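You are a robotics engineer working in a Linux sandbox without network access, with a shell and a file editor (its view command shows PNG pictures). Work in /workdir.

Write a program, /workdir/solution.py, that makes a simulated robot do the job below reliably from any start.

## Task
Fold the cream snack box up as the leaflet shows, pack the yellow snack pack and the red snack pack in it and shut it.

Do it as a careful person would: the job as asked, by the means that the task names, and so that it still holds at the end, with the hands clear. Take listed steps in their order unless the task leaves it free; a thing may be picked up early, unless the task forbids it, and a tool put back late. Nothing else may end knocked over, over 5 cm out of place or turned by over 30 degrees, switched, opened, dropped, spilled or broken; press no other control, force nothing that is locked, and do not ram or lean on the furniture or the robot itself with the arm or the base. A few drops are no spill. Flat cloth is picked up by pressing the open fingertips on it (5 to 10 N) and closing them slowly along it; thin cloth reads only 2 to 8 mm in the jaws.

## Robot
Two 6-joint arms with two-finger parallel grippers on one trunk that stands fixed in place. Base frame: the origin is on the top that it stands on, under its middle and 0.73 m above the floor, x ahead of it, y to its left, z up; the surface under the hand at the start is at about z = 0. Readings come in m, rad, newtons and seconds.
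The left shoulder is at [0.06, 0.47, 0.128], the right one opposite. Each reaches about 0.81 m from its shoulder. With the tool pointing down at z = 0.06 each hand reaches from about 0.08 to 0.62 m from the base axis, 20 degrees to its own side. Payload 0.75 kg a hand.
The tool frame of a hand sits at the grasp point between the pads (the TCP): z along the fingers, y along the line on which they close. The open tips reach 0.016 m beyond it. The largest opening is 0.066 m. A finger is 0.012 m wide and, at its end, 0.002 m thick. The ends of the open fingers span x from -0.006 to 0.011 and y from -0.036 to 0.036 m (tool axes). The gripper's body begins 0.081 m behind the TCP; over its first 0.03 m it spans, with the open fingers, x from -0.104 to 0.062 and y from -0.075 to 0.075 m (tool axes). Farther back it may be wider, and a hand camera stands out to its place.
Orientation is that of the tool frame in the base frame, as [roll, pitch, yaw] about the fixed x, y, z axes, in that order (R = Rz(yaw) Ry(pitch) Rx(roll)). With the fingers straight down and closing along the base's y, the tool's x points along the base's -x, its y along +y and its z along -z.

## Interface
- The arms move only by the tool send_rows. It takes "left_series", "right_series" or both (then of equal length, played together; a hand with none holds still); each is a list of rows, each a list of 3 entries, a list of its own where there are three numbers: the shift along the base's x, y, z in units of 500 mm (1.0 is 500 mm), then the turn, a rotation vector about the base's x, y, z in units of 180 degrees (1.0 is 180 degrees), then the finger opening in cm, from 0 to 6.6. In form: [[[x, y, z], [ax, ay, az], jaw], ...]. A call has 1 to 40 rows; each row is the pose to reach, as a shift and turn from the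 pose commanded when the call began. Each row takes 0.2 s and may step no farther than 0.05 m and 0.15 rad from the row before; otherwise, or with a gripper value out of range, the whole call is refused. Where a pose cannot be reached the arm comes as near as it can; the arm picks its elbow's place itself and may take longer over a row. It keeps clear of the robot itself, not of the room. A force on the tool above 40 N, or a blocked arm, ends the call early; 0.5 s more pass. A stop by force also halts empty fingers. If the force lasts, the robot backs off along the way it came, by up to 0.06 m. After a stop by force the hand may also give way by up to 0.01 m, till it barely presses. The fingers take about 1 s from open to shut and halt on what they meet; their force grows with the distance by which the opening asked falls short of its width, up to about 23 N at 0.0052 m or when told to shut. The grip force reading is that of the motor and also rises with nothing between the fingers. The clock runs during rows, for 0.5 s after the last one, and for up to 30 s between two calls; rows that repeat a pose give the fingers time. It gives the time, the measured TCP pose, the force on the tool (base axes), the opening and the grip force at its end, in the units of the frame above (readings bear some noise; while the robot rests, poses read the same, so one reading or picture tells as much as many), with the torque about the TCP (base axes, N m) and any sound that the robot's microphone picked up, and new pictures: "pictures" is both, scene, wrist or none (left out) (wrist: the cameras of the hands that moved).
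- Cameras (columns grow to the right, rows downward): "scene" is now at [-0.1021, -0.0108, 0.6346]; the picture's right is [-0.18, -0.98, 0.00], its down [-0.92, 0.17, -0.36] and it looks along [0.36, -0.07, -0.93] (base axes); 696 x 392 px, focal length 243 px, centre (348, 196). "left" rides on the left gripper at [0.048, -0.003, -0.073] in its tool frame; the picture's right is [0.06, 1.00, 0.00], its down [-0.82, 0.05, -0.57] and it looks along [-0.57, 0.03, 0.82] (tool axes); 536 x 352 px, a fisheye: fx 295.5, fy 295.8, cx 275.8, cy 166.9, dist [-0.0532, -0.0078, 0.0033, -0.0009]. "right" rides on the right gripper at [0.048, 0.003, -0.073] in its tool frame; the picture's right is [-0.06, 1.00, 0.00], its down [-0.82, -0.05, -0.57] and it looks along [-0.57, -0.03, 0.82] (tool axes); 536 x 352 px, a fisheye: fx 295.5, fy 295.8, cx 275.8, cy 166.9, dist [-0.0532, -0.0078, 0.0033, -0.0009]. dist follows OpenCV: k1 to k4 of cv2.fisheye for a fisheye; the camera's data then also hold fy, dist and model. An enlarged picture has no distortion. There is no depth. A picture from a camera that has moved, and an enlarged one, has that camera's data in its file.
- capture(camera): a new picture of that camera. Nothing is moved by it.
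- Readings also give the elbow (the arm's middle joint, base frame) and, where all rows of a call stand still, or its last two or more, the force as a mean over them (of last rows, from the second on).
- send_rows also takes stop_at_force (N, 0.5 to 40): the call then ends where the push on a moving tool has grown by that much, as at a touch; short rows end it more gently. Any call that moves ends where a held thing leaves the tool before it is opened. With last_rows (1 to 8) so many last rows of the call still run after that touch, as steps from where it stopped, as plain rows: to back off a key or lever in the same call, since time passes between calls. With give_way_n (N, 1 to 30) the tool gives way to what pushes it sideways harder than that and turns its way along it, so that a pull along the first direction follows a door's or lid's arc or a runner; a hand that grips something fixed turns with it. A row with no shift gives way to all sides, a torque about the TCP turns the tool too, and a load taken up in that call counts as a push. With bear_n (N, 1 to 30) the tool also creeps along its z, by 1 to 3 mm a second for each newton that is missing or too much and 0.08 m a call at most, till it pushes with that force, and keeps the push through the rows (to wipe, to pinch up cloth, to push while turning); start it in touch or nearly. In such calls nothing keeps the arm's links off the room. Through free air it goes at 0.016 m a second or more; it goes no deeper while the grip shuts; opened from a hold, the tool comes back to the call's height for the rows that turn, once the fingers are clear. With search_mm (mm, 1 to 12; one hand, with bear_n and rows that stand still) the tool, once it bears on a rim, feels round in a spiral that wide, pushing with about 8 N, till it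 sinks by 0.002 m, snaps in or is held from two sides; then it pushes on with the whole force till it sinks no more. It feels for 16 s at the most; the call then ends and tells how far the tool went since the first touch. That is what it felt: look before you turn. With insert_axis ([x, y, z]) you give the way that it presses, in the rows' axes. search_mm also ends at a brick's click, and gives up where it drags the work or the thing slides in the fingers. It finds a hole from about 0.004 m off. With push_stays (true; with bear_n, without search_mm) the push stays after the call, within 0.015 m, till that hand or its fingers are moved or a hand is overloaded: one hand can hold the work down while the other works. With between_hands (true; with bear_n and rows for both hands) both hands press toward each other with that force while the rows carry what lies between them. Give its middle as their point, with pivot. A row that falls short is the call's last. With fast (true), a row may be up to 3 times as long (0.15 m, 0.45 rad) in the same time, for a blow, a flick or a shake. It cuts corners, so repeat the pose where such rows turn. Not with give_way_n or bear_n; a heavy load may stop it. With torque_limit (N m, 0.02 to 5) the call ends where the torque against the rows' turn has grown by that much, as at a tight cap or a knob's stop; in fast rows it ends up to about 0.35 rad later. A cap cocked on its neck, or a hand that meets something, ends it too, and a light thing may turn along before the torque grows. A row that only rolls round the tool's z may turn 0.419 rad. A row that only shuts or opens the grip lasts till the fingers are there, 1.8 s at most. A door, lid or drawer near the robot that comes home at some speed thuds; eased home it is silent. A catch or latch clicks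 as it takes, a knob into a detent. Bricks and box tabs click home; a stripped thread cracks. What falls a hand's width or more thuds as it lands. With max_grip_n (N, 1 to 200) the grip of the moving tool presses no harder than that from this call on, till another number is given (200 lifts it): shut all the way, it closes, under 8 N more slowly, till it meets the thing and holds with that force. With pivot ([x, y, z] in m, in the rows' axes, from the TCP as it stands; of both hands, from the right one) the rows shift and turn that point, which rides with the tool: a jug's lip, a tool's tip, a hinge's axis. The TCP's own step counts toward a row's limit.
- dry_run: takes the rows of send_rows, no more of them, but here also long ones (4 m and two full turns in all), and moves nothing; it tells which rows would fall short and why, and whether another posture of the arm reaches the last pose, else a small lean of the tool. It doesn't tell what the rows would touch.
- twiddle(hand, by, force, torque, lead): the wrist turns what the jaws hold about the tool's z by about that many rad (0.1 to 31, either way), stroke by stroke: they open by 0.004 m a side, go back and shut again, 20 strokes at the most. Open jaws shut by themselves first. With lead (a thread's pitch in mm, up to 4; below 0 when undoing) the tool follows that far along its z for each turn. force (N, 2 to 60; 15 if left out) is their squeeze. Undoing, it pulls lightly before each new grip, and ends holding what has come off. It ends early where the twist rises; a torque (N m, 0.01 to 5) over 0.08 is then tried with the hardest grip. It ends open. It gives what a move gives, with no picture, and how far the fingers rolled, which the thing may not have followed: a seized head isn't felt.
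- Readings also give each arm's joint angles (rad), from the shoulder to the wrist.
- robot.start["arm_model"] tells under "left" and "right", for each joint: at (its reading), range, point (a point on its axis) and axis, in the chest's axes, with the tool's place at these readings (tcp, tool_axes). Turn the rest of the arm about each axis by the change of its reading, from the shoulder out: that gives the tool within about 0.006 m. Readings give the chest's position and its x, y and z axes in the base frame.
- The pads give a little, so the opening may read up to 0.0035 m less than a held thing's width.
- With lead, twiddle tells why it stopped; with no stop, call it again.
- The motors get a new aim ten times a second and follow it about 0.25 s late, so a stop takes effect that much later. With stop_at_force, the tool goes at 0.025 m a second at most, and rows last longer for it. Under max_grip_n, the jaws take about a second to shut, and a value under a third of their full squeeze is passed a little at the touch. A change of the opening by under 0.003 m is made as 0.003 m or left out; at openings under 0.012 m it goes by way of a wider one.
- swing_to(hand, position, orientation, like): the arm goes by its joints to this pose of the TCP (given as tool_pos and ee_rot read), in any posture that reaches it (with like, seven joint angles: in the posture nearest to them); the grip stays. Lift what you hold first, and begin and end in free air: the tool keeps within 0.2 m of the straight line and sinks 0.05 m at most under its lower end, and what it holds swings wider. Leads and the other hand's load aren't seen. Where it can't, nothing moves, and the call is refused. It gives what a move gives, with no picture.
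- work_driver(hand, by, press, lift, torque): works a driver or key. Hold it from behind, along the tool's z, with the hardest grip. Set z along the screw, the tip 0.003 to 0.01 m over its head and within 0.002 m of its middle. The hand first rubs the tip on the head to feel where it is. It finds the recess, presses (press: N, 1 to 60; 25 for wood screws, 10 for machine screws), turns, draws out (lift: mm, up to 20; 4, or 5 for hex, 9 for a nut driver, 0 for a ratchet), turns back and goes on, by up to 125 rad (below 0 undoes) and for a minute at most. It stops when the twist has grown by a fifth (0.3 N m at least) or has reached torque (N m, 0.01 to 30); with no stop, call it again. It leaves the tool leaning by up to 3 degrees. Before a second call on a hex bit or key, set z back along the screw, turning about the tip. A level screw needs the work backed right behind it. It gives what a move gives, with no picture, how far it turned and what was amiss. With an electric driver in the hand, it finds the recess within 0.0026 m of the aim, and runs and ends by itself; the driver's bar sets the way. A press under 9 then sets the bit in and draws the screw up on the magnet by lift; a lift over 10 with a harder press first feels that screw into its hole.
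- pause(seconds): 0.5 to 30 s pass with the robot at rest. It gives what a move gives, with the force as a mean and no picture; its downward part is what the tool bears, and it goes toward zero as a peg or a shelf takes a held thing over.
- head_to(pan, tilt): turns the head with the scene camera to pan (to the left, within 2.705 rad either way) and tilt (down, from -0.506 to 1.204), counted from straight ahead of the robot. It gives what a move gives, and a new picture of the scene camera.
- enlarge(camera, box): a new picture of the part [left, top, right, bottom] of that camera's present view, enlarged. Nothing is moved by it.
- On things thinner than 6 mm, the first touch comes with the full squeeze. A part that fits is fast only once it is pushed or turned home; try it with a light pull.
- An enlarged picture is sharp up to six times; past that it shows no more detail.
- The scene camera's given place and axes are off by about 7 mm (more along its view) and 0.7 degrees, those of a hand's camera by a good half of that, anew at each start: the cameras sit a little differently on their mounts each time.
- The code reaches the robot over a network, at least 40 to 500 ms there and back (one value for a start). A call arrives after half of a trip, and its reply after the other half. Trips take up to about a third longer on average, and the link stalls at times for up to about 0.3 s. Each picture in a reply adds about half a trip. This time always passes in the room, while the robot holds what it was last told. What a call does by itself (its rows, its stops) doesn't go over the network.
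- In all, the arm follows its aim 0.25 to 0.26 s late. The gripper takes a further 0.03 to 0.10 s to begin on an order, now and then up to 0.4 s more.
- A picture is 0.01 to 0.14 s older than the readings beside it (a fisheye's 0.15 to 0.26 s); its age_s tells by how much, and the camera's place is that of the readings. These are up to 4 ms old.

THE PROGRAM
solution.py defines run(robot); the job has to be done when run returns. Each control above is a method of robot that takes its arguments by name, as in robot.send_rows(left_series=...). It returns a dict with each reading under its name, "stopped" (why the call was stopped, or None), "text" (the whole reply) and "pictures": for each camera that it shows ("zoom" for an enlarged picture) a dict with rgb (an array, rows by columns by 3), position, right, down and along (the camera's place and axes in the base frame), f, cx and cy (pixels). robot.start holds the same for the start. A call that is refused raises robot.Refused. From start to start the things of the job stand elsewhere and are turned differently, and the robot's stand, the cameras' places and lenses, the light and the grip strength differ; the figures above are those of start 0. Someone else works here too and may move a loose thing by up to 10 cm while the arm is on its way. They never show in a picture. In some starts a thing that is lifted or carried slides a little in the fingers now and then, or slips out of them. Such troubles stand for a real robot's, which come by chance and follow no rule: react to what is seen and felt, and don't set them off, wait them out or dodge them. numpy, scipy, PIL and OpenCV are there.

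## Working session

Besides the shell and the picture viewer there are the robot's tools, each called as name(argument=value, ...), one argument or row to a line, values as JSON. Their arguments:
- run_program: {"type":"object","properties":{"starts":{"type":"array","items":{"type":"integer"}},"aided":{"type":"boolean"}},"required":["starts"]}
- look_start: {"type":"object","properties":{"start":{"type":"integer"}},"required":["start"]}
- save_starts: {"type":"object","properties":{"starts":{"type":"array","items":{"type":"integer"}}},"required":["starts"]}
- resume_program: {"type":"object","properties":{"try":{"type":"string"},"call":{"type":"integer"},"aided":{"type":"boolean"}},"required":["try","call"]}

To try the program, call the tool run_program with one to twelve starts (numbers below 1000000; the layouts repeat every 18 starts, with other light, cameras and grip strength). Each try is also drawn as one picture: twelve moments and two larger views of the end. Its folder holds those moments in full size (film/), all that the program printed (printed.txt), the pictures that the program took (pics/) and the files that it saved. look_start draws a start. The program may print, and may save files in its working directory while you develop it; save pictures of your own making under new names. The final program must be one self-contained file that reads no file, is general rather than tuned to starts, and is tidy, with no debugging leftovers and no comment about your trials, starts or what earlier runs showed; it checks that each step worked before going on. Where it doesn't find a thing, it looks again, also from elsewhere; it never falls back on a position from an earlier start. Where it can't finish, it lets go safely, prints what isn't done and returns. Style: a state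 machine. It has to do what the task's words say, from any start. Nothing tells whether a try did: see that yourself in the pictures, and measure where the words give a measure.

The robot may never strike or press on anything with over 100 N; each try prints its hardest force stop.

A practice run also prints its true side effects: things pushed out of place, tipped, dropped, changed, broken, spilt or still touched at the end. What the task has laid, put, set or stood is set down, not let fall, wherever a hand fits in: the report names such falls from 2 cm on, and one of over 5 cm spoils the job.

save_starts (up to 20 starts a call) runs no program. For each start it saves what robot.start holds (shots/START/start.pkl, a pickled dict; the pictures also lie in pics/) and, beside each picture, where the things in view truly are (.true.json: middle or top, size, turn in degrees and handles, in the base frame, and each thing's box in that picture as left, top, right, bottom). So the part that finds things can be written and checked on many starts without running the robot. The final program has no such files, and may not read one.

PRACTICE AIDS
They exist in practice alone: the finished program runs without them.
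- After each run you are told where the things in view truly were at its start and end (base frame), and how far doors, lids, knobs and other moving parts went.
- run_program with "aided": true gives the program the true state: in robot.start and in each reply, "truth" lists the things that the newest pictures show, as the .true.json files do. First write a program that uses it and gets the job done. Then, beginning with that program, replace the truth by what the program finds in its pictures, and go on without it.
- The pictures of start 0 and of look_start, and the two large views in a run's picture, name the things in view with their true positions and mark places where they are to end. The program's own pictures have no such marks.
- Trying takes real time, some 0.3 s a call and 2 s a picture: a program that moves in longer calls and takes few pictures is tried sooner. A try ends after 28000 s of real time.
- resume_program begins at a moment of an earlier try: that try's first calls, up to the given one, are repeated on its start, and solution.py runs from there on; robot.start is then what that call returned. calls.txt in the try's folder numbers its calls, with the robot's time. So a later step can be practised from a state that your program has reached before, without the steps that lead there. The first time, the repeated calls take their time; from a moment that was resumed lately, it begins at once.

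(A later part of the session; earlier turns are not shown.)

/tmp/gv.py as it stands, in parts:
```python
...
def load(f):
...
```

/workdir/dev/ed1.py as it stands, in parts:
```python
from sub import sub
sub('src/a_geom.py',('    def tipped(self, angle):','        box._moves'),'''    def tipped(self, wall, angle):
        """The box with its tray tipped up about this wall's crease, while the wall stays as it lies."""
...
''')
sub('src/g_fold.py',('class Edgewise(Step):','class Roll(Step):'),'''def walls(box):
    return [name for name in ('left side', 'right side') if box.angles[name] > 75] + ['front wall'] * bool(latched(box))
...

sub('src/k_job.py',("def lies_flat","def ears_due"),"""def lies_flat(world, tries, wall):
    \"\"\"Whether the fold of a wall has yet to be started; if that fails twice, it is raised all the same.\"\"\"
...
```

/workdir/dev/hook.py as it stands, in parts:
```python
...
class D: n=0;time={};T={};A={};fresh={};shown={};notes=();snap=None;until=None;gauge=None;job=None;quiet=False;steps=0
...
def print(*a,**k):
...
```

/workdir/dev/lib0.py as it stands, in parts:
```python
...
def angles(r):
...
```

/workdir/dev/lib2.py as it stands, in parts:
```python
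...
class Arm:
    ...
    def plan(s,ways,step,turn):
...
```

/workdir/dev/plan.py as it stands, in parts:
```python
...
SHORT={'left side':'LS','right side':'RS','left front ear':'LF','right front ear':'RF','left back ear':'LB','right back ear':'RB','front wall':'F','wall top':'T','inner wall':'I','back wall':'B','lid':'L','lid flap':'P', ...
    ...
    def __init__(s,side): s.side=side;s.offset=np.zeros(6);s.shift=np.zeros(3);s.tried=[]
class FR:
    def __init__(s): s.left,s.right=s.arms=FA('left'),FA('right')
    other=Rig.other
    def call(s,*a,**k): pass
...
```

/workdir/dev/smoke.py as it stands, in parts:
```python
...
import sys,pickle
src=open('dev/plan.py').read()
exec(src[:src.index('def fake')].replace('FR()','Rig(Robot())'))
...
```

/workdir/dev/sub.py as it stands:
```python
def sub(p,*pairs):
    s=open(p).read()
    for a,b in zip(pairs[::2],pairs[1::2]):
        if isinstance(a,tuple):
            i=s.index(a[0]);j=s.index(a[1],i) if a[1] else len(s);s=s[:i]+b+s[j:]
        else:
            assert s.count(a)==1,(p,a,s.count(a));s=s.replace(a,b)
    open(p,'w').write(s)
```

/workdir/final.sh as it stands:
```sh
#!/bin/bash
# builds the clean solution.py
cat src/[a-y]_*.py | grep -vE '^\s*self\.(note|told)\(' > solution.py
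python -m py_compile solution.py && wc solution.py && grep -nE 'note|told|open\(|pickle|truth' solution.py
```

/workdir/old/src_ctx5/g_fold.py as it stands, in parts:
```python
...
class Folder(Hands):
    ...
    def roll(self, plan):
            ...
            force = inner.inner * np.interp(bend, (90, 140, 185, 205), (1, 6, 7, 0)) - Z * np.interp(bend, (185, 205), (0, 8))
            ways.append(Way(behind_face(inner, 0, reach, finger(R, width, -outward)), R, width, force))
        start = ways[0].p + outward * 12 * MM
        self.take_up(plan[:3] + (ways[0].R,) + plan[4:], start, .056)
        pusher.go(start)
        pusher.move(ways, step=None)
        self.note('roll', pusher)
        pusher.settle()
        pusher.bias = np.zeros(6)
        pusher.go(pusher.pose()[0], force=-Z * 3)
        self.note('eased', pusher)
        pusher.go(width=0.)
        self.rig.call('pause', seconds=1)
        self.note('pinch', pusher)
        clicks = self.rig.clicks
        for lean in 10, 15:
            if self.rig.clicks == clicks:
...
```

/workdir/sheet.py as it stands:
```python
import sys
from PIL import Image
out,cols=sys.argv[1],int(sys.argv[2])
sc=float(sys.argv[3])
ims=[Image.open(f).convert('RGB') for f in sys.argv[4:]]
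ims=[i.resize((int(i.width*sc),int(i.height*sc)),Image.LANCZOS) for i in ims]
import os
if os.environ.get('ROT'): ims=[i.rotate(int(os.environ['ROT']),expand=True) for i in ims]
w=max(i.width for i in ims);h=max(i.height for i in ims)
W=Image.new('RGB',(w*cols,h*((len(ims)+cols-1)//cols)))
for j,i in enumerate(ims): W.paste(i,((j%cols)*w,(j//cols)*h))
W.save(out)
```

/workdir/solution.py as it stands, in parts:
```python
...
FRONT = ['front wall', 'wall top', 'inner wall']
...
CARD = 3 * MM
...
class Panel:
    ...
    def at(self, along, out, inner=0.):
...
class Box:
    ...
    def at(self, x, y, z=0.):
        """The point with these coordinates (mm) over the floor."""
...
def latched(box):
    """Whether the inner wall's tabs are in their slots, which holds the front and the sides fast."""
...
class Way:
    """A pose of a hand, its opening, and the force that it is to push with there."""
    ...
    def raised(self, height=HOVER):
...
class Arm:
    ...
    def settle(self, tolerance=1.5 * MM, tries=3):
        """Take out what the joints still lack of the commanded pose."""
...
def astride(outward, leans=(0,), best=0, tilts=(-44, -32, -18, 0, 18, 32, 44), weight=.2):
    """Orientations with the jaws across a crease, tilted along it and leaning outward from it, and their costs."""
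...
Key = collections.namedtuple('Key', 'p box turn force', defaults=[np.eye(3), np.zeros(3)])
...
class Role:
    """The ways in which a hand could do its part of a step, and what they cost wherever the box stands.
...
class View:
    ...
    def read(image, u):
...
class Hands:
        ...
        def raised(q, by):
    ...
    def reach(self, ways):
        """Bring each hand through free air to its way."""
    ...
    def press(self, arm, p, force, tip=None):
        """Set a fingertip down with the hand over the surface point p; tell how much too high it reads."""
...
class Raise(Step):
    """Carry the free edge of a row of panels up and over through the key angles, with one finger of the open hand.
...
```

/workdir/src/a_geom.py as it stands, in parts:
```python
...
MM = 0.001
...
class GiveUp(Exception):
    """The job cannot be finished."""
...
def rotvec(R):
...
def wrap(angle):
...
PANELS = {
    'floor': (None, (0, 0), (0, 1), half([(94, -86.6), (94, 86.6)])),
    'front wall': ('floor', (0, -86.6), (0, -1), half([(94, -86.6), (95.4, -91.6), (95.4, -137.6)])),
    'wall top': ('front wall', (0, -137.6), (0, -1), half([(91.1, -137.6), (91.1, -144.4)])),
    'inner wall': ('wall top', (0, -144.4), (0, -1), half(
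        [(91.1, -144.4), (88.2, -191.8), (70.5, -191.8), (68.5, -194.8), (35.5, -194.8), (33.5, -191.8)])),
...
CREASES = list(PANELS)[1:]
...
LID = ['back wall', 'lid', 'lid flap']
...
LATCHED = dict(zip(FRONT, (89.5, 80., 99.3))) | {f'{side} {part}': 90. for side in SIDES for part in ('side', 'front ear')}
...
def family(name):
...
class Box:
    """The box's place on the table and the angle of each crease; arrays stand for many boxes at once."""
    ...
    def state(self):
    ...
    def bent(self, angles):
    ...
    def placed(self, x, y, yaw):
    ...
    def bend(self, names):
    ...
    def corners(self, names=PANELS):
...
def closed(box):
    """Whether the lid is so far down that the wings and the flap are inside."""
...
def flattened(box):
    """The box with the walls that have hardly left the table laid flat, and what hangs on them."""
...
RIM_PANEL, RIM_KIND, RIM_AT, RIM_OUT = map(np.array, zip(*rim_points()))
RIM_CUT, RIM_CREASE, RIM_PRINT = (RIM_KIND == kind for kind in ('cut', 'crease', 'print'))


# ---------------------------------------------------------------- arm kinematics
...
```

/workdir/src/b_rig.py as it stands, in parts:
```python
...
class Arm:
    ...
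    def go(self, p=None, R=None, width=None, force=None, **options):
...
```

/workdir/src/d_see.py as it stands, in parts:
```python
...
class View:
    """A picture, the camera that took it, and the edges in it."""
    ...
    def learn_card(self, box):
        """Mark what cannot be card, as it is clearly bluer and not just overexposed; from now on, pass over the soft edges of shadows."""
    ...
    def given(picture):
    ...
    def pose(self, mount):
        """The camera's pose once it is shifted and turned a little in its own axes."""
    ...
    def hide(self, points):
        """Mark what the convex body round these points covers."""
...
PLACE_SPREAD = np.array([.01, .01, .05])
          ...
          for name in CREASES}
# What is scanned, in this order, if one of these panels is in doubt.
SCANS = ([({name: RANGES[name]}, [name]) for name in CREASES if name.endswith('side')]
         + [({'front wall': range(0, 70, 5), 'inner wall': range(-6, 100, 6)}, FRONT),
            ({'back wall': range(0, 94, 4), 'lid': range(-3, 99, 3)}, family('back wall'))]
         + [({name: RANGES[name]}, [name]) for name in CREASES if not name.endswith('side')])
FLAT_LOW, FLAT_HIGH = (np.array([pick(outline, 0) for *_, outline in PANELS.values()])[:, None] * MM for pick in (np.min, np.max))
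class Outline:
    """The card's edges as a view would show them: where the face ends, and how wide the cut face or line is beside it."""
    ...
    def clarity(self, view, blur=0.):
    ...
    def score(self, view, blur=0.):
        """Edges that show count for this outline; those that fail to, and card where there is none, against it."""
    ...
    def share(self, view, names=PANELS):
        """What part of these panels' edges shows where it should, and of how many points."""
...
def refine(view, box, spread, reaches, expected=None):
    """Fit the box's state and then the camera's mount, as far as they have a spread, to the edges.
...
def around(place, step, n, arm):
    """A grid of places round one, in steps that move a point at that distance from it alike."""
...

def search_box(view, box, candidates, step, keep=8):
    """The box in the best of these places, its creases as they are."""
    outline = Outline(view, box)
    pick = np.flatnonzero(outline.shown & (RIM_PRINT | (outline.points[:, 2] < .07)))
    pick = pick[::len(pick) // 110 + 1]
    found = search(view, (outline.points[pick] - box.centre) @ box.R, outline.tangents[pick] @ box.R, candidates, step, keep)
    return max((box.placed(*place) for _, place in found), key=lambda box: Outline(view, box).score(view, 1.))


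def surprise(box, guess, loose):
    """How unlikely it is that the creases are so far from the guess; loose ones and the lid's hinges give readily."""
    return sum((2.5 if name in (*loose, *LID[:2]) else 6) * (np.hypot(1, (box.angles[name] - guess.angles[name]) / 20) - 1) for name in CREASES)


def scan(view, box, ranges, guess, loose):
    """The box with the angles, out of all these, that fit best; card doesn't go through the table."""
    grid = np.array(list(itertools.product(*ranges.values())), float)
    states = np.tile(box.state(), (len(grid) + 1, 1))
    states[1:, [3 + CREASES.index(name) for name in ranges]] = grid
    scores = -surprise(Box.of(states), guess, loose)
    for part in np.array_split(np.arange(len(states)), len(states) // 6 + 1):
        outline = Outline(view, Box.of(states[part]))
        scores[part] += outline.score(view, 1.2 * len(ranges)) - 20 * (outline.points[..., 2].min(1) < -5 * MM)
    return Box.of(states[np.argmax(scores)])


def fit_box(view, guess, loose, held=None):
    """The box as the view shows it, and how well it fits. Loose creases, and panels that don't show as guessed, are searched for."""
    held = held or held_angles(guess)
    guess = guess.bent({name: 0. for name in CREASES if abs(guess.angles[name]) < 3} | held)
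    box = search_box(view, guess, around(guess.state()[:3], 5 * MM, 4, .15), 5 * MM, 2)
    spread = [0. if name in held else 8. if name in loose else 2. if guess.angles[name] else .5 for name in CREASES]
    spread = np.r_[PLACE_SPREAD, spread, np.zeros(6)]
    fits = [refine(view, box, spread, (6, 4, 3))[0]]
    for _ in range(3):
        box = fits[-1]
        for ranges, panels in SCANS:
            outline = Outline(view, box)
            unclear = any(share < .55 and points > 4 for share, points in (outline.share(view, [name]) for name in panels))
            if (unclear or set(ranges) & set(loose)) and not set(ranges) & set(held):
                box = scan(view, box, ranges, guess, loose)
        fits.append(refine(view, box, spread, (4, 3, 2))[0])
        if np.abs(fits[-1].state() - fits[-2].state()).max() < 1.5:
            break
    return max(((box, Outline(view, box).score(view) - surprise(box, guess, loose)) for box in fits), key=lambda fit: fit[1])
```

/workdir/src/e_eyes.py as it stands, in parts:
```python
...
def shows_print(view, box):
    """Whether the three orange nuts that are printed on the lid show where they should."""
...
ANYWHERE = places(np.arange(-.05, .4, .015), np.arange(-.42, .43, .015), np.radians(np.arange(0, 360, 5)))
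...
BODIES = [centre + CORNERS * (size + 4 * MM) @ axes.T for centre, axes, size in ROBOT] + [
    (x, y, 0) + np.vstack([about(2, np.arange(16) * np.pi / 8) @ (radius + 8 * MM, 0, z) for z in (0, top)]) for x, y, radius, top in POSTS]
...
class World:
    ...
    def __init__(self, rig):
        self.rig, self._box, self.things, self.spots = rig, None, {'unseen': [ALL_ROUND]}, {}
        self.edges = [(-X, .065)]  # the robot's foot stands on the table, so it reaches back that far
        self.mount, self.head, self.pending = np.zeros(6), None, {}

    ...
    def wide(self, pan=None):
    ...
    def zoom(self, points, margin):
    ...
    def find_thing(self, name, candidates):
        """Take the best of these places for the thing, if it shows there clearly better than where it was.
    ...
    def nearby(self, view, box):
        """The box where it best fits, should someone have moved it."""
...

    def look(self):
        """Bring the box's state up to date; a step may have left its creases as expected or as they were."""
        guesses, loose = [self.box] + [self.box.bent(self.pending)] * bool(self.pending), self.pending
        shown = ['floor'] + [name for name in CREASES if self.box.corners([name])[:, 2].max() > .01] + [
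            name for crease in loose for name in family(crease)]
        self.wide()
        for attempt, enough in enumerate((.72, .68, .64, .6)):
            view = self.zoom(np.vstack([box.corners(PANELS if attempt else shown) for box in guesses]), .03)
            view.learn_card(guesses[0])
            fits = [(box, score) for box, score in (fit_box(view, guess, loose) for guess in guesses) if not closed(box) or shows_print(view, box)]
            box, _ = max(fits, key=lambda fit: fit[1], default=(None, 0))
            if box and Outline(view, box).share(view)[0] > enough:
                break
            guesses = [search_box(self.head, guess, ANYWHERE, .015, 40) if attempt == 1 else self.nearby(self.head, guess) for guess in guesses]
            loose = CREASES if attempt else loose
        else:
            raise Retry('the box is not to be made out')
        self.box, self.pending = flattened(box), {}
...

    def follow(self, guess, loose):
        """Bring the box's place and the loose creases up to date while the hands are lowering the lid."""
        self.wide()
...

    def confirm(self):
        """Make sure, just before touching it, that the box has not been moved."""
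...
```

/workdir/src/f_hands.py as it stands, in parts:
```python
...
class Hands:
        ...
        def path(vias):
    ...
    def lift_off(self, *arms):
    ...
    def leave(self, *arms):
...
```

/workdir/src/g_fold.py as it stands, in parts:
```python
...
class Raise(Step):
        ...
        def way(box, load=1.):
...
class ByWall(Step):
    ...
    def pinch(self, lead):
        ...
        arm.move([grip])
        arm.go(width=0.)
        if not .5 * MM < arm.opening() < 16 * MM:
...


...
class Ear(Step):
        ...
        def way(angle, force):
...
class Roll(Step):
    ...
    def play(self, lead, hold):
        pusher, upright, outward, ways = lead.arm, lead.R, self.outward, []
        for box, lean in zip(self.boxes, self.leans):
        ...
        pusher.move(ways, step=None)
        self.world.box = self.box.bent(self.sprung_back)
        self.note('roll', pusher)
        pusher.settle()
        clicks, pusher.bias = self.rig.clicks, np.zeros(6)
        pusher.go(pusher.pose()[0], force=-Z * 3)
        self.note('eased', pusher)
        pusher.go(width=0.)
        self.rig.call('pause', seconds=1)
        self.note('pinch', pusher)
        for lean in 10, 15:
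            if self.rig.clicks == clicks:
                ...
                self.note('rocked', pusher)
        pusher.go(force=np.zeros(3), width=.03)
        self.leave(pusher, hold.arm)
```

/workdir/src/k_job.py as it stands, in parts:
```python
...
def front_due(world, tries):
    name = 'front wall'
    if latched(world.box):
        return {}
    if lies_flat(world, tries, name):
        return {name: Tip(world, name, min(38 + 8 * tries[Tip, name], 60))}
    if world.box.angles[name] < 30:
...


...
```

View /workdir/pics/a.png

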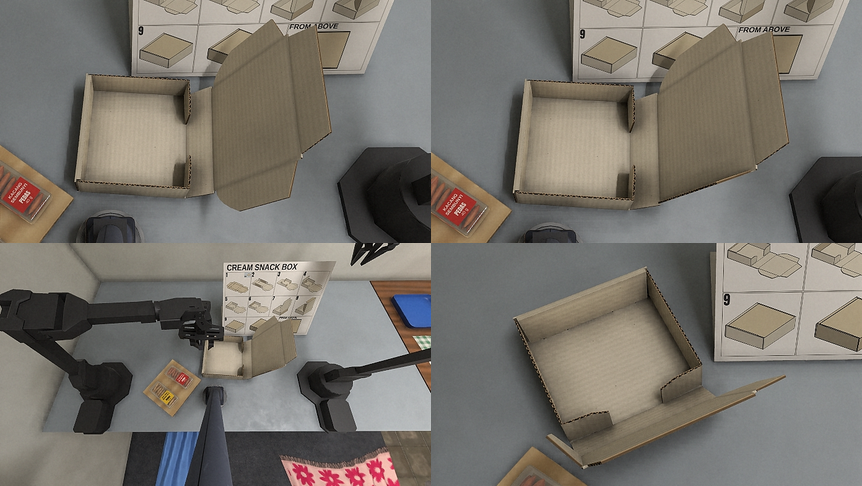

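```bash
cd /workdir && export OMP_NUM_THREADS=1 OPENBLAS_NUM_THREADS=1; ls runs/093_start210/pics | grep png | sort -n | head -6 | tr '\n' ' '; cat > dev/pic.py <<'E'
# offline work on the pictures that a clean run took
import sys;sys.path.insert(0,'dev')
from plan import *
from PIL import Image
def pic(f):
    d=json.load(open(f[:-4]+'.json'));d['rgb']=np.array(Image.open(f).convert('RGB'));return d
def mount_of(run,box):
    f=sorted(glob.glob(run+'/pics/*zoom.png'))[0];v=View(pic(f))
    for b in BODIES: v.hide(b)
    fixed=np.zeros(len(CREASES));box,_=refine(v,box,np.r_[PLACE_SPREAD*9,fixed,np.zeros(6)],(12,8,5))
    box,_=refine(v,box,np.r_[PLACE_SPREAD*9,fixed,.005,.005,.008,.01,.01,.01],(8,5,3,2,2));p,R=View.given(v.picture)
    return np.r_[(v.p-p)@R,rotvec(R.T@v.R)]
def view_of(f,mount):
    v=View(pic(f));v.p,v.R=v.pose(mount)
    for b in BODIES: v.hide(b)
    return v
def draw(v,b):
    o=Outline(v,b);im=v.rgb.copy();c=o.clarity(v)>.3
    for u,w,k in zip(o.at,o.weight,c):
        if w>.05: cv2.circle(im,(int(round(u.real)),int(round(u.imag))),2,(0,255,0) if k else (255,0,0),-1)
    return im
def txt(b): return '@%d,%d,%d '%(*b.centre[:2]*1e3,np.degrees(wrap(b.yaw)))+' '.join('%s%.0f'%(SHORT[k],a) for k,a in b.angles.items() if k not in LATCHED)
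E
cat > /tmp/f.py <<'E'
import sys;sys.path.insert(0,'dev')
from pic import *
r='runs/093_start210';m=mount_of(r,Box(.108,-.27,np.radians(169)));print(m*1e3)
g=Box(.299,.104,np.radians(118),LATCHED|{'left back ear':87,'right back ear':87,'back wall':43,'lid':21,'right lid wing':63});ims=[]
for n,loose in (493,{}),(520,{'right lid wing':95}):
    v=view_of(r+'/pics/%d_zoom.png'%n,m);v.learn_card(g)
    for gg in [g]+[g.bent(loose)]*bool(loose):
        b,s=fit_box(v,gg,loose);print(n,txt(b),'%.1f'%s,Outline(v,b).share(v),{SHORT.get(k,k):'%.1f/%d'%Outline(v,b).share(v,[k]) for k in PANELS})
    ims.append(cv2.resize(draw(v,b),(640,int(640*v.rgb.shape[0]/v.rgb.shape[1]))))
h=max(i.shape[0] for i in ims);Image.fromarray(np.hstack([np.pad(i,((0,h-i.shape[0]),(0,0),(0,0))) for i in ims])).save('pics/a.png')
E
python /tmp/f.py
```

```text
000_left.png 000_right.png 000_scene.png 004_scene.png 005_scene.png 006_zoom.png [ 0.   0.9  6.5 16.7 -4.5  1.8]
493 @306,109,116 B16 L51 P-2 LB86 LW-0 RB86 RW63 99.9 (np.float32(0.823793), np.float32(307.43945)) {'floor': '0.8/11', 'F': '0.9/5', 'T': '1.0/16', 'I': '0.9/45', 'B': '0.4/10', 'L': '0.9/50', 'P': '0.9/28', 'LS': '1.0/34', 'LF': '0.7/2', 'LB': '0.9/24', 'LW': '0.6/15', 'RS': '0.3/24', 'RF': '1.0/1', 'RB': '0.8/25', 'RW': '0.8/10'}
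520 @302,112,118 B43 L22 P-3 LB86 LW-0 RB85 RW93 126.1 (np.float32(0.8792946), np.float32(296.28687)) {'floor': '0.9/11', 'F': '0.9/6', 'T': '1.0/16', 'I': '0.9/45', 'B': '0.9/19', 'L': '0.9/39', 'P': '1.0/29', 'LS': '1.0/33', 'LF': '1.0/1', 'LB': '0.9/22', 'LW': '0.9/13', 'RS': '0.3/21', 'RF': '1.0/1', 'RB': '0.8/22', 'RW': '1.0/10'}
520 @302,112,118 B43 L21 P-0 LB86 LW0 RB86 RW93 94.9 (np.float32(0.86743253), np.float32(252.98709)) {'floor': '0.8/11', 'F': '0.9/6', 'T': '1.0/16', 'I': '0.9/45', 'B': '0.9/19', 'L': '0.0/0', 'P': '0.9/26', 'LS': '0.9/33', 'LF': '1.0/1', 'LB': '0.9/22', 'LW': '1.0/12', 'RS': '0.4/21', 'RF': '1.0/1', 'RB': '0.8/22', 'RW': '1.0/10'}
```

View /workdir/pics/a.png

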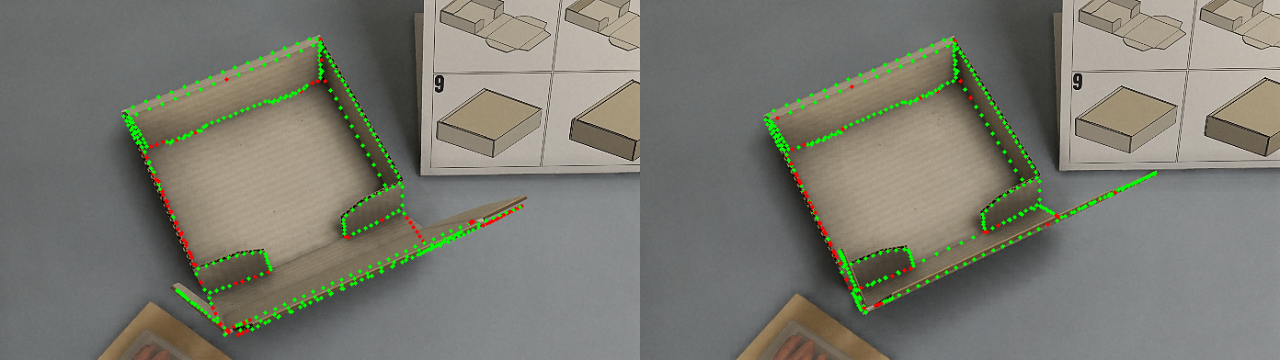

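```bash
cd /workdir && export OMP_NUM_THREADS=1 OPENBLAS_NUM_THREADS=1; cat > /tmp/f.py <<'E'
import sys;sys.path.insert(0,'dev')
from pic import *
r='runs/093_start210';m=mount_of(r,Box(.108,-.27,np.radians(169)))
base=LATCHED|{'left back ear':87,'right back ear':87,'back wall':43,'lid':21}
v=view_of(r+'/pics/464_zoom.png',m);sc=view_of(r+'/pics/463_scene.png',m)
b=search_box(sc,Box(.15,0.,0.,base),ANYWHERE,.015,40);v.learn_card(b);b,s=fit_box(v,b,{'back wall':0,'lid':0});print(464,txt(b))
v=view_of(r+'/pics/479_zoom.png',m);v.learn_card(b);b,s=fit_box(v,b.bent({'right lid wing':62}),{'right lid wing':62,'back wall':0});print(479,txt(b),s)
v=view_of(r+'/pics/493_zoom.png',m);g=b.placed(.305,.108,np.radians(116));v.learn_card(g);b,s=fit_box(v,g,{});print(493,txt(b),s)
for B,L in (30,22),(36,22),(16,51):
    x,_=refine(v,b.bent({'back wall':B,'lid':L}),np.r_[PLACE_SPREAD,[0. if n in LATCHED else 3 for n in CREASES],np.zeros(6)],(6,4,3,2));print('  ',txt(x),Outline(v,x).score(v))
v=view_of(r+'/pics/520_zoom.png',m);loose={'right lid wing':95}
for g in b,b.bent({'back wall':16,'lid':51}):
  v.learn_card(g)
  for gg in g,g.bent(loose):
    t=time.time();x,s=fit_box(v,gg,loose);print(520,txt(gg),'->',txt(x),'%.1f'%s,'%.2f'%Outline(v,x).share(v)[0],'%.1fs'%(time.time()-t))
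E
python /tmp/f.py; ls runs/093_start210/pics | grep png | sort -n | awk -F_ '$1>518 && $1<527' | tr '\n' ' '; python sheet.py pics/a.png 4 0.4 runs/093_start210/pics/{520,521,522,523}_zoom.png
```

```text
464 @182,-33,176 B42 L22 P0 LB86 LW0 RB86 RW-0
479 @182,-33,176 B41 L22 P0 LB86 LW0 RB86 RW67 131.4307616112792
493 @306,109,116 B16 L51 P-1 LB86 LW-0 RB85 RW63 99.42323025074465
   @306,109,116 B29 L22 P-1 LB86 LW-1 RB85 RW63 -38.13411
   @306,109,116 B37 L22 P-1 LB86 LW-1 RB85 RW63 7.3916035
   @306,109,116 B16 L51 P-1 LB86 LW-1 RB85 RW64 101.6012
520 @306,109,116 B16 L51 P-1 LB86 LW-0 RB85 RW63 -> @325,124,118 B10 L56 P-1 LB84 LW-0 RB86 RW93 -6.0 0.55 7.9s
520 @306,109,116 B16 L51 P-1 LB86 LW-0 RB85 RW95 -> @322,122,118 B15 L51 P-0 LB92 LW-0 RB94 RW93 -22.8 0.47 5.2s
520 @306,109,116 B16 L51 P-1 LB86 LW-0 RB85 RW63 -> @321,122,118 B20 L45 P0 LB88 LW-0 RB94 RW93 -22.3 0.49 5.3s
520 @306,109,116 B16 L51 P-1 LB86 LW-0 RB85 RW95 -> @321,122,118 B20 L45 P0 LB88 LW-0 RB94 RW93 -20.4 0.49 5.3s
519_scene.png 520_zoom.png 521_zoom.png 522_zoom.png 523_zoom.png 524_scene.png 525_zoom.png 526_zoom.png 
```

View /workdir/pics/a.png

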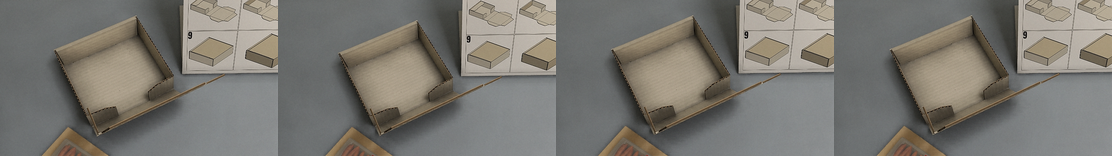

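```bash
cd /workdir && export OMP_NUM_THREADS=1 OPENBLAS_NUM_THREADS=1; cat > /tmp/f.py <<'E'
import sys;sys.path.insert(0,'dev')
from pic import *
r='runs/093_start210';m=mount_of(r,Box(.108,-.27,np.radians(169)))
base=LATCHED|{'left back ear':86,'right back ear':86,'right lid wing':64}
v=view_of(r+'/pics/493_zoom.png',m);b=Box(.3063,.1093,np.radians(116.3),base|{'back wall':16,'lid':51});v.learn_card(b)
sp=np.r_[PLACE_SPREAD,[0. if n in LATCHED else 3 for n in CREASES],np.zeros(6)]
b,_=refine(v,b,sp,(4,3,2));res=[]
for B in range(12,48,4):
    x=max((b.bent({'back wall':B,'lid':L}) for L in np.arange(5,60,1.)),key=lambda x:Outline(v,x).score(v,1.2));x,_=refine(v,x,sp,(4,3,2));res.append((Outline(v,x).score(v),x));print(txt(x),'%.0f'%res[-1][0])
best=max(res,key=lambda r:r[0])[1]
Image.fromarray(np.vstack([v.rgb[330:620,200:800],draw(v,best)[330:620,200:800]])).save('pics/a.png');print(v.rgb.shape)
E
python /tmp/f.py
```

```text
@306,109,116 B15 L51 P-1 LB86 LW-1 RB85 RW64 101
@306,109,116 B16 L51 P-1 LB86 LW-1 RB85 RW64 101
@306,109,116 B21 L45 P0 LB86 LW-0 RB85 RW63 93
@306,109,116 B24 L42 P-1 LB86 LW-0 RB85 RW63 91
@306,109,116 B28 L36 P-2 LB86 LW-0 RB85 RW63 79
@306,109,116 B32 L31 P-2 LB86 LW-0 RB85 RW63 82
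@306,109,116 B37 L25 P-0 LB86 LW0 RB85 RW63 88
@306,109,116 B40 L21 P1 LB86 LW0 RB85 RW64 104
@306,109,116 B41 L20 P1 LB86 LW-0 RB85 RW63 104
(392, 696, 3)
```

View /workdir/pics/a.png

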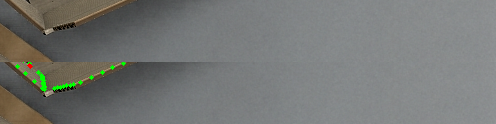

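```bash
cd /workdir && for f in runs/08[2-9]*/log.txt runs/09*/log.txt; do n=$(grep -c "^[0-9]* Roll" $f); r=$(grep -c rocked $f); [ $n -gt 0 ] && echo -n "$(basename $(dirname $f) | sed s/_start/:/) $n/$r  "; done; echo; grep -h -A1 "rocked" runs/08[2-9]*/log.txt runs/09*/log.txt | cut -c1-150 | tail -12; grep -h -B2 -A2 " pinch " runs/087_start29/log.txt | cut -c1-150;  python sheet.py pics/a.png 3 0.6 runs/093_start215/pics/{496_zoom,511_zoom,514_scene}.png
```

```text
082:1 1/0  082:16 1/0  082:23 1/0  082:31 1/0  082:4 1/0  083:11 1/0  083:17 1/0  083:19 1/0  083:34 1/0  083:9 1/0  084:27 2/0  084:28 1/0  084:30 1/0  084:37 1/0  084:41 1/0  084:49 1/0  086:21 4/0  086:22 1/0  086:26 1/0  086:32 1/0  086:52 1/0  086:67 1/0  087:29 1/2  087:36 1/1  087:38 1/1  087:40 1/1  087:43 1/1  087:85 1/2  092:103 1/1  092:110 1/1  092:112 1/2  092:134 1/1  092:149 1/1  
420   look RS91 RF90 F90 T80 I100 @130,-150,112 e4,3,0.0 0.77 
--
438     rocked l [ -0.5 -83.4  25.3] e [ 0.3 -0.7 -1.2] F [-3.6  5.  -9.1] w10 F90 T77 I103 LS90 LF90 RS91 RF90
TEXT 441 heard: click, click
442     rocked l [ -0.5 -84.9  24.7] e [ 0.  -1.9 -1.2] F [-5.   6.2 -8.2] w12 F90 T80 I100 LS90 LF90 RS91 RF90
450   look RF90 F90 T80 I99 @178,-68,150 e7,-15,-0.1 0.86 
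--
389     rocked r [ -0.1 -82.9  28.6] e [ 0.1 -0.8 -0.5] F [ 1.7  4.  -9.6] w10 F90 T80 I100 LS90 LF90 RS91 RF90
396   look LS90 LF90 RF90 F90 T80 I99 @268,102,3 e10,-4,0.4 0.74 
--
407     rocked l [  0.4 -82.7  24.3] e [ 0.2 -0.5 -1. ] F [ 2.8  3.3 -8.7] w10 F90 T80 I101 LS90 LF90 RS91 RF90
414   look RS91 RF90 F90 T80 I99 @185,137,-102 e1,2,0.1 0.84 
400     roll l [  5.6 -75.2  10.8] e [  5.6   0.6 -12.7] F [-3.5 -0.1 -2.4] w39 F90 T97 I56 LS90 LF92 RS92 RF92
405     eased l [  3.2 -75.6  11.6] e [-1.3 -0.9 -2.2] F [ 5.5 -2.5 -0.9] w38 F90 T97 I57 LS90 LF90 RS91 RF92
408     pinch l [  3.1 -85.5  14.9] e [ -1.4 -10.9   1.1] F [-0.9  3.6 -1.8] w16 F90 T69 I111 LS90 LF90 RS91 RF90
412     rocked l [  2.8 -83.6  13.5] e [-0.1 -0.8 -0.6] F [ -5.    1.5 -11.1] w10 F90 T79 I102 LS90 LF90 RS91 RF90
TEXT 415 heard: click, click
```

View /workdir/pics/a.png

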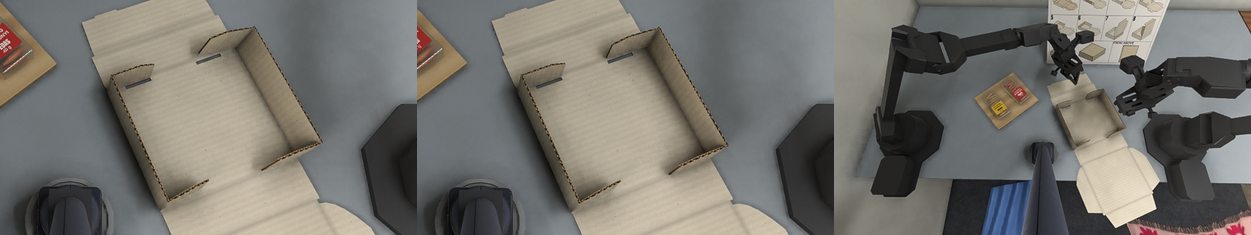

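```bash
cd /workdir && export OMP_NUM_THREADS=1 OPENBLAS_NUM_THREADS=1; PYTHONPATH=dev:$PYTHONPATH python - <<'E'
from sub import sub
sub('src/g_fold.py','for lean in 10, 15:','for lean in 10, 15, 18:',
'''        pusher.go(force=np.zeros(3), width=.03)
        self.leave(pusher, hold.arm)
''','''        pusher.go(force=np.zeros(3), width=.03 if self.rig.clicks > clicks else .06)
        self.lift_off(pusher)  # while the box is still held, as a wall that springs open clings to the fingers
        self.leave(hold.arm)
''')
sub('src/a_geom.py',"""for kind in ('cut', 'crease', 'print'))
""","""for kind in ('cut', 'crease', 'print'))
RIM_TRAY = ~np.isin(np.array(list(PANELS))[RIM_PANEL], family('back wall'))
""")
sub('src/d_see.py','''# What is scanned, in this order''','''HINGES = {'back wall': range(0, 94, 4), 'lid': range(-3, 99, 3)}
# What is scanned, in this order''',
'''            ({'back wall': range(0, 94, 4), 'lid': range(-3, 99, 3)}, family('back wall'))]
''','''            ({'lid': range(-3, 99)}, family('lid')), (HINGES, family('back wall'))]
''',
'''def search_box(view, box, candidates, step, keep=8):
    """The box in the best of these places, its creases as they are."""''','''def search_box(view, box, candidates, step, keep=8, edges=True):
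    """The box in the best of these places, told by all its edges or by some; its creases stay as they are."""''',
'outline.shown & (RIM_PRINT |','outline.shown & edges & (RIM_PRINT |',
'''def fit_box(view''','''def fit_hinges(view, box):
    """The box where its tray shows, whatever is amiss with the lid, and the lid's hinges as they then fit."""
    box = search_box(view, box, around(box.state()[:3], 5 * MM, 6, .15), 5 * MM, 1, RIM_TRAY)
    return scan(view, box, HINGES, box, LID)


def fit_box(view''')
sub('src/e_eyes.py',('''    def look(self):''','''    def follow('''),'''    def make_out(self):
        """The box as the head camera shows it, or None; a step may have left its creases as expected or as they were."""
        guesses, loose = [self.box] + [self.box.bent(self.pending)] * bool(self.pending), self.pending
        shown = ['floor'] + [name for name in CREASES if self.box.corners([name])[:, 2].max() > .01] + [
            name for crease in loose for name in family(crease)]
        for attempt, enough in enumerate((.72, .68, .64, .6)):
            view = self.zoom(np.vstack([box.corners(PANELS if attempt else shown) for box in guesses]), .03)
            view.learn_card(guesses[0])
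            starts = guesses + [fit_hinges(view, self.box.bent(self.pending))] if attempt % 2 else guesses
            fits = [(box, score) for box, score in (fit_box(view, start, loose) for start in starts) if not closed(box) or shows_print(view, box)]
            box, _ = max(fits, key=lambda fit: fit[1], default=(None, 0))
            if box and Outline(view, box).share(view)[0] > enough:
                return box
            guesses = [search_box(self.head, guess, ANYWHERE, .015, 40) if attempt == 1 else self.nearby(self.head, guess) for guess in guesses]
            loose = CREASES if attempt else loose
        return None

    def look(self):
        """Bring the box's state and the other things' places up to date, if need be with the head turned aside."""
        for pan in None, .45, -.45:
            self.wide(pan)
            box = self.make_out()
            if pan:
                self.wide(0)
            if box:
                self.box, self.pending = flattened(box), {}
                for name, place in list(self.spots.items()):
                    self.find_thing(name, around(place, .012, 9, .2))
                return
        raise GiveUp('the box is not to be made out')

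''')
E
sed -n '/def look/,/def follow/p' src/e_eyes.py | tail -5; cat > /tmp/f.py <<'E'
import sys;sys.path.insert(0,'dev')
from pic import *
r='runs/093_start210';m=mount_of(r,Box(.108,-.27,np.radians(169)))
base=LATCHED|{'left back ear':86,'right back ear':86,'back wall':41,'lid':22,'right lid wing':67}
v=view_of(r+'/pics/493_zoom.png',m)
for B,L in (41,22),(43,23),(39,19),(37,24):
    g=Box(.305,.108,np.radians(116),base|{'back wall':B,'lid':L});v.learn_card(g);t=time.time();b,s=fit_box(v,g,{});print(493,txt(b),'%.0f %.1fs'%(s,time.time()-t))
v=view_of(r+'/pics/521_zoom.png',m);loose={'right lid wing':95}
g=b.bent({'back wall':16,'lid':51}|loose);v.learn_card(g);t=time.time();g=fit_hinges(v,g);x,s=fit_box(v,g,loose);print(521,txt(g),'->',txt(x),'%.1f'%s,'%.2f'%Outline(v,x).share(v)[0],'%.1fs'%(time.time()-t))
E
python /tmp/f.py
```

```text
                    self.find_thing(name, around(place, .012, 9, .2))
                return
        raise GiveUp('the box is not to be made out')

    def follow(self, guess, loose):
493 @306,109,116 B16 L51 P-1 LB86 LW-0 RB85 RW63 100 4.8s
493 @292,102,115 B40 L26 P-2 LB104 LW2 RB102 RW61 30 8.8s
493 @306,109,116 B40 L20 P0 LB86 LW0 RB85 RW64 90 0.2s
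493 @306,109,116 B16 L51 P-2 LB86 LW-0 RB85 RW64 101 4.6s
521 @302,113,118 B44 L21 P-2 LB86 LW-0 RB85 RW95 -> @302,112,118 B43 L22 P-0 LB86 LW-0 RB85 RW93 114.4 0.87 2.5s
```

```bash
cd /workdir && export OMP_NUM_THREADS=1 OPENBLAS_NUM_THREADS=1; PYTHONPATH=dev:$PYTHONPATH python - <<'E'
from sub import sub
sub('src/d_see.py',('def surprise(','def scan('),'''def surprise(box, guess, loose):
    """How unlikely it is that the creases are so far from the guess; loose ones give readily, and so do the lid's hinges, both the same way."""
    off = {name: box.angles[name] - guess.angles[name] for name in CREASES}
    return (sum((2.5 if name in (*loose, *HINGES) else 6) * (np.hypot(1, off[name] / 20) - 1) for name in CREASES)
            + .5 * np.sqrt(np.maximum(-off['back wall'] * off['lid'], 0)))


''',
'''    box = search_box(view, guess, around(guess.state()[:3], 5 * MM, 4, .15), 5 * MM, 2)
''','''    box = search_box(view, guess, around(guess.state()[:3], 5 * MM, 4, .15), 5 * MM, 2, RIM_TRAY | (not 38 < guess.bend(HINGES) < 110))
''')
E
python /tmp/f.py;  (timeout 500 python dev/reg.py runs/092_start134:380:700 runs/087_start85:380:700 runs/084_start41:380:700 > /tmp/a.txt 2>&1 &  timeout 500 python dev/reg.py runs/092_start110:380:700 runs/092_start149:380:700 runs/086_start21:450:800 > /tmp/b.txt 2>&1; wait); cat /tmp/a.txt /tmp/b.txt | cut -c1-600
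```

```text
493 @306,109,116 B40 L21 P0 LB86 LW0 RB85 RW63 103 2.6s
493 @306,109,116 B40 L21 P0 LB86 LW0 RB85 RW64 103 2.4s
493 @306,109,116 B40 L21 P0 LB86 LW0 RB85 RW64 103 0.5s
493 @306,109,116 B38 L23 P0 LB86 LW2 RB85 RW65 98 2.4s
521 @302,113,118 B44 L21 P0 LB86 LW2 RB85 RW95 -> @302,112,118 B45 L20 P-0 LB86 LW-0 RB85 RW93 115.0 0.88 2.4s
092_start134 3.3s 526: RW92(99) s0.85
087_start85 3.1s 
084_start41 4.1s 
092_start110 4.5s 458: B6(1) s0.92
092_start149 3.9s 
086_start21 5.3s 691: LB86(92) s0.72
```

```bash
cd /workdir && cat mk.sh; grep -E "^[0-9]+ Roll" runs/092_start112/log.txt runs/092_start149/log.txt; n=$(grep -E "^[0-9]+ Roll" runs/092_start112/log.txt | cut -d' ' -f1); ./mk.sh "D.notes=('Roll',);D.until=lambda j:j.state!='front'" runs/092_start112/snap$(printf %04d $n).pkl; sed -i 's/for lean in 10, 15, 18:/for lean in ((10, 15, 18) if D.steps > 1 else ()):/' solution.py; grep -c "D.steps > 1" solution.py; sed -n "$((n-1)),$((n+1))p" runs/092_start112/calls.txt
```

```text
#!/bin/bash
# mk.sh 'python lines' [snapshot file]
cd /workdir; cat src/[a-y]_*.py dev/hook.py > solution.py; echo "$1" >> solution.py
[ -n "$2" ] && echo "D.snap='$(base64 -w0 $2)'" >> solution.py
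python -c "import ast;ast.parse(open('solution.py').read())"
runs/092_start112/log.txt:418 Roll F 0.1 l[0 0] r[-2 -3]
runs/092_start149/log.txt:387 Roll F 0.3 l[3 0] r[-2 -2]
1
417 1054.5 s capture
418 1055.0 s enlarge
419 1061.1 s send_rows
```

resume_program(
  try="092_start112",
  call=418,
  aided=true,
)

```text
start 112: the program ran to its end; ended at 1106 s after 27 calls; force stops 0; side effects: none; picture: runs/094_start112/film.png
truly, at the start (base frame, m): cream snack box middle [0.031, -0.185, 0.002], turned 145.0 degrees; yellow snack pack middle [0.014, 0.284, 0.02], turned -63.0 degrees; cream snack box inside top [0.03, -0.187, 0.003], turned 145.0 degrees; red snack pack middle [0.06, 0.202, 0.02], turned -59.0 degrees; box leaflet middle [0.409, -0.081, 0.133], turned -87.0 degrees; cream snack box inner wall middle [0.129, -0.047, 0.002], turned to -0.0 degrees (shut 90.0, open 0.0); cream snack box left front ear middle [0.194, -0.163, 0.002], turned to -0.0 degrees (shut 90.0, open 0.0); cream snack box wall top middle [0.113, -0.07, 0.002], turned to -0.0 degrees (shut 90.0, open 0.0); cream snack box front wall middle [0.096, -0.094, 0.002], turned to -0.0 degrees (shut 90.0, open 0.0); cream snack box left side middle [0.129, -0.255, 0.002], turned to -0.0 degrees (shut 90.0, open 0.0); cream snack box left back ear middle [0.065, -0.346, 0.002], turned to 0.0 degrees (shut 90.0, open 0.0); small board middle [0.037, 0.243, 0.005], turned -61.0 degrees
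truly, at the end (base frame, m): cream snack box middle [0.171, -0.053, 0.002], turned 151.0 degrees; yellow snack pack middle [0.014, 0.284, 0.02], turned -63.0 degrees; cream snack box inside top [0.171, -0.055, 0.003], turned 151.0 degrees; red snack pack middle [0.06, 0.202, 0.02], turned -59.0 degrees; cream snack box left lid wing middle [0.159, -0.301, 0.002], turned to 0.0 degrees (shut 90.0, open 0.0)
truly, parts that move: cream snack box inner wall turns from 90 (shut) to 0 (open) degrees: -0 at the start, -0 to 110.6 on the way, 108.6 at the end; cream snack box left front ear turns from 90 (shut) to 0 (open) degrees: -0 at the start, -40.5 to 152.6 on the way, 89.6 at the end; cream snack box wall top turns from 90 (shut) to 0 (open) degrees: -0 at the start, -0.1 to 97.4 on the way, 69.7 at the end; cream snack box front wall turns from 90 (shut) to 0 (open) degrees: -0 at the start, -0.1 to 90.6 on the way, 89.8 at the end; cream snack box left side turns from 90 (shut) to 0 (open) degrees: -0 at the start, -0 to 149.6 on the way, 89.9 at the end; cream snack box left back ear turns from 90 (shut) to 0 (open) degrees: 0 at the start, -40.4 to 146.3 on the way, 85.2 at the end; cream snack box right side turns from 90 (shut) to 0 (open) degrees: 0 at the start, 0 to 152.2 on the way, 91.2 at the end; cream snack box back wall turns from 90 (shut) to 0 (open) degrees: -0 at the start, -2.1 to 0.3 on the way, 0.2 at the end
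The box is folded, packed and shut.
```

```bash
cd /workdir && cut -c1-170 runs/094_start112/log.txt; grep -h END runs/08[4-7]*/log.txt runs/092*/log.txt | grep -oE "F-?[0-9]+ T-?[0-9]+ I-?[0-9]+" | sort | uniq -c | tr '\n' ';'; grep -hE "roll|eased|pinch|rocked|click|look" runs/092_start112/log.txt | awk '$1>418 && $1<455 || $2>418 && $2<455' | cut -c1-150
```

```text
420   look @179,-66,151 e8,-14,0.2 0.93 
420 Roll F 0.1 l[0 0] r[-2 -3]
428     roll l [  1.9 -77.8  16.3] e [ 1.9 -1.5 -6.4] F [-2.8  1.7 -4.5] w35 F89 T97 I59 LS90 LF90 RS91 RF91
433     eased l [  1.2 -75.9  20. ] e [-0.4  0.4  0.5] F [ 2.8 -4.1 -2.7] w35 F90 T97 I55 LS90 LF90 RS91 RF91
436     pinch l [  0.4 -83.2  22.4] e [-1.1 -6.9  2.9] F [ -5.5   8.3 -10.3] w19 F90 T69 I111 LS90 LF90 RS91 RF90
445   look RS91 RF90 F90 T70(80) I109(99) @179,-67,150 e8,-15,-0.3 0.83 
UNTIL
445 PRINT The box is folded, packed and shut.
END done LS90 RS91 LF90 RF90 LB85 RB87 F90 T70 I109 B0 L-0 P0 LW0 RW0
took 756s, 445 calls, clock 1104 {'capture': 4, 'enlarge': 1, 'send_rows': 28, 'pause': 1}
      1 F0 T-0 I-0;      2 F89 T86 I93;      1 F89 T88 I91;      1 F89 T89 I91;      1 F89 T91 I88;      2 F90 T80 I99;      1 F90 T81 I98;      3 F90 T85 I94;      1 F90 T92 I87;      2 F90 T93 I86;      1 F90 T94 I85;      1 F90 T94 I86;      6 F90 T95 I84;      1 F90 T95 I85;426     roll l [  1.5 -77.7  17.1] e [ 1.5 -1.4 -5.6] F [-2.   2.4 -5.1] w35 F90 T98 I59 LS90 LF90 RS92 RF91
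431     eased l [  0.6 -75.4  22.5] e [-0.5  0.7  0.6] F [ 5.2 -3.6 -1.4] w36 F90 T96 I53 LS90 LF90 RS91 RF91
434     pinch l [ -0.8 -85.   25.8] e [-1.8 -8.9  3.9] F [-0.7  5.4 -4.1] w14 F90 T69 I111 LS90 LF90 RS91 RF90
438     rocked l [ -0.5 -83.4  25.3] e [ 0.3 -0.7 -1.2] F [-3.6  5.  -9.1] w10 F90 T77 I103 LS90 LF90 RS91 RF90
TEXT 441 heard: click, click
442     rocked l [ -0.5 -84.9  24.7] e [ 0.  -1.9 -1.2] F [-5.   6.2 -8.2] w12 F90 T80 I100 LS90 LF90 RS91 RF90
450   look RF90 F90 T80 I99 @178,-68,150 e7,-15,-0.1 0.86 
```

```bash
cd /workdir && export OMP_NUM_THREADS=1 OPENBLAS_NUM_THREADS=1; for f in runs/08[4-9]*/log.txt runs/092*/log.txt; do echo -n "$(grep -E "^[0-9]+ (Roll|Tip B|Raise B|Shut)|^TEXT.*click" $f | awk '{printf "%s", ($1=="TEXT")?"c":substr($2,1,2)}') "; done; echo; PYTHONPATH=dev:$PYTHONPATH python - <<'E'
from sub import sub
sub('src/g_fold.py','''        self.world.box = self.box.bent(self.sprung_back)
''','''        self.world.box, self.world.clicks_due = self.box.bent(self.sprung_back), clicks + 1
''',
'pusher, upright, outward, ways = lead.arm, lead.R, self.outward, []','pusher, upright, outward, clicks, ways = lead.arm, lead.R, self.outward, self.rig.clicks, []',
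'clicks, pusher.bias = self.rig.clicks, np.zeros(6)','pusher.bias = np.zeros(6)',
'''        self.leave(hold.arm)
''','''        self.leave(hold.arm)


class Seat(Step):
    """Press down on a rolled wall whose tabs have caught in their slots, but have not clicked home."""

    def __init__(self, world, force):
        super().__init__(world)
        self.spot, self.force = self.box['wall top'].at(0, .005, -CARD / 2), force
        keys = [Key(self.spot + Z * 4 * MM, self.box, force=-Z * force)]
        self.roles = Role([(None, keys, *astride(self.box.R @ X, (0, -15, 15), tilts=(0,)))], 0., FRONT),

    def play(self, lead):
        arm = lead.arm
        self.reach({arm: Way(self.spot, lead.R).raised()})
        self.world.confirm()
        arm.go(self.spot + Z * .015)
        arm.settle()
        self.press(arm, self.spot, self.force)
        self.rig.call('pause', seconds=1)
        self.note('seated', arm)
        self.leave(arm)
''')
sub('src/k_job.py','''    if latched(world.box):
        return {}
''','''    if latched(world.box):
        unheard = world.rig.clicks < world.clicks_due and tries[Seat, name] < 3
        return {name: Seat(world, 16 + 4 * tries[Seat, name])} if unheard else {}
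''')
sub('src/e_eyes.py','self.mount, self.head, self.pending = np.zeros(6), None, {}','self.mount, self.head, self.pending, self.clicks_due = np.zeros(6), None, {}, 0')
sub('dev/plan.py','class FR:\n','class FR:\n    clicks=0\n')
E
./mk.sh "D.notes=('Roll','Seat');D.until=lambda j:j.state!='front'" runs/092_start112/snap0418.pkl; sed -i 's/for lean in 10, 15, 18:/for lean in ():/' solution.py; python - <<'E'
s=open('solution.py').read()
a="""        pusher.go(width=0.)
        self.rig.call('pause', seconds=1)
        self.note('pinch', pusher)"""
assert s.count(a)==1
open('solution.py','w').write(s.replace(a,a.replace('width=0.','width=0. if D.steps > 1 else .03')))
E
```

```text
RoRocTiRaSh RocTiRaSh RocTiRaSh RocTiRaSh RocTiRaSh RocTiRaSh RoRoRoRocTiRaSh RocTiRaSh RocTiRaSh RocTiRaSh RocTiRaShSh RocTiRaSh RocTiRaSh RocTiRaSh RocTiRaSh RocTiRaSh RocTiTiRaSh RocTiRaRaRaTi RocTiRaSh  RocTiTiTiRaSh RocTiRaSh RocTiRaSh RocTiRaSh 
```

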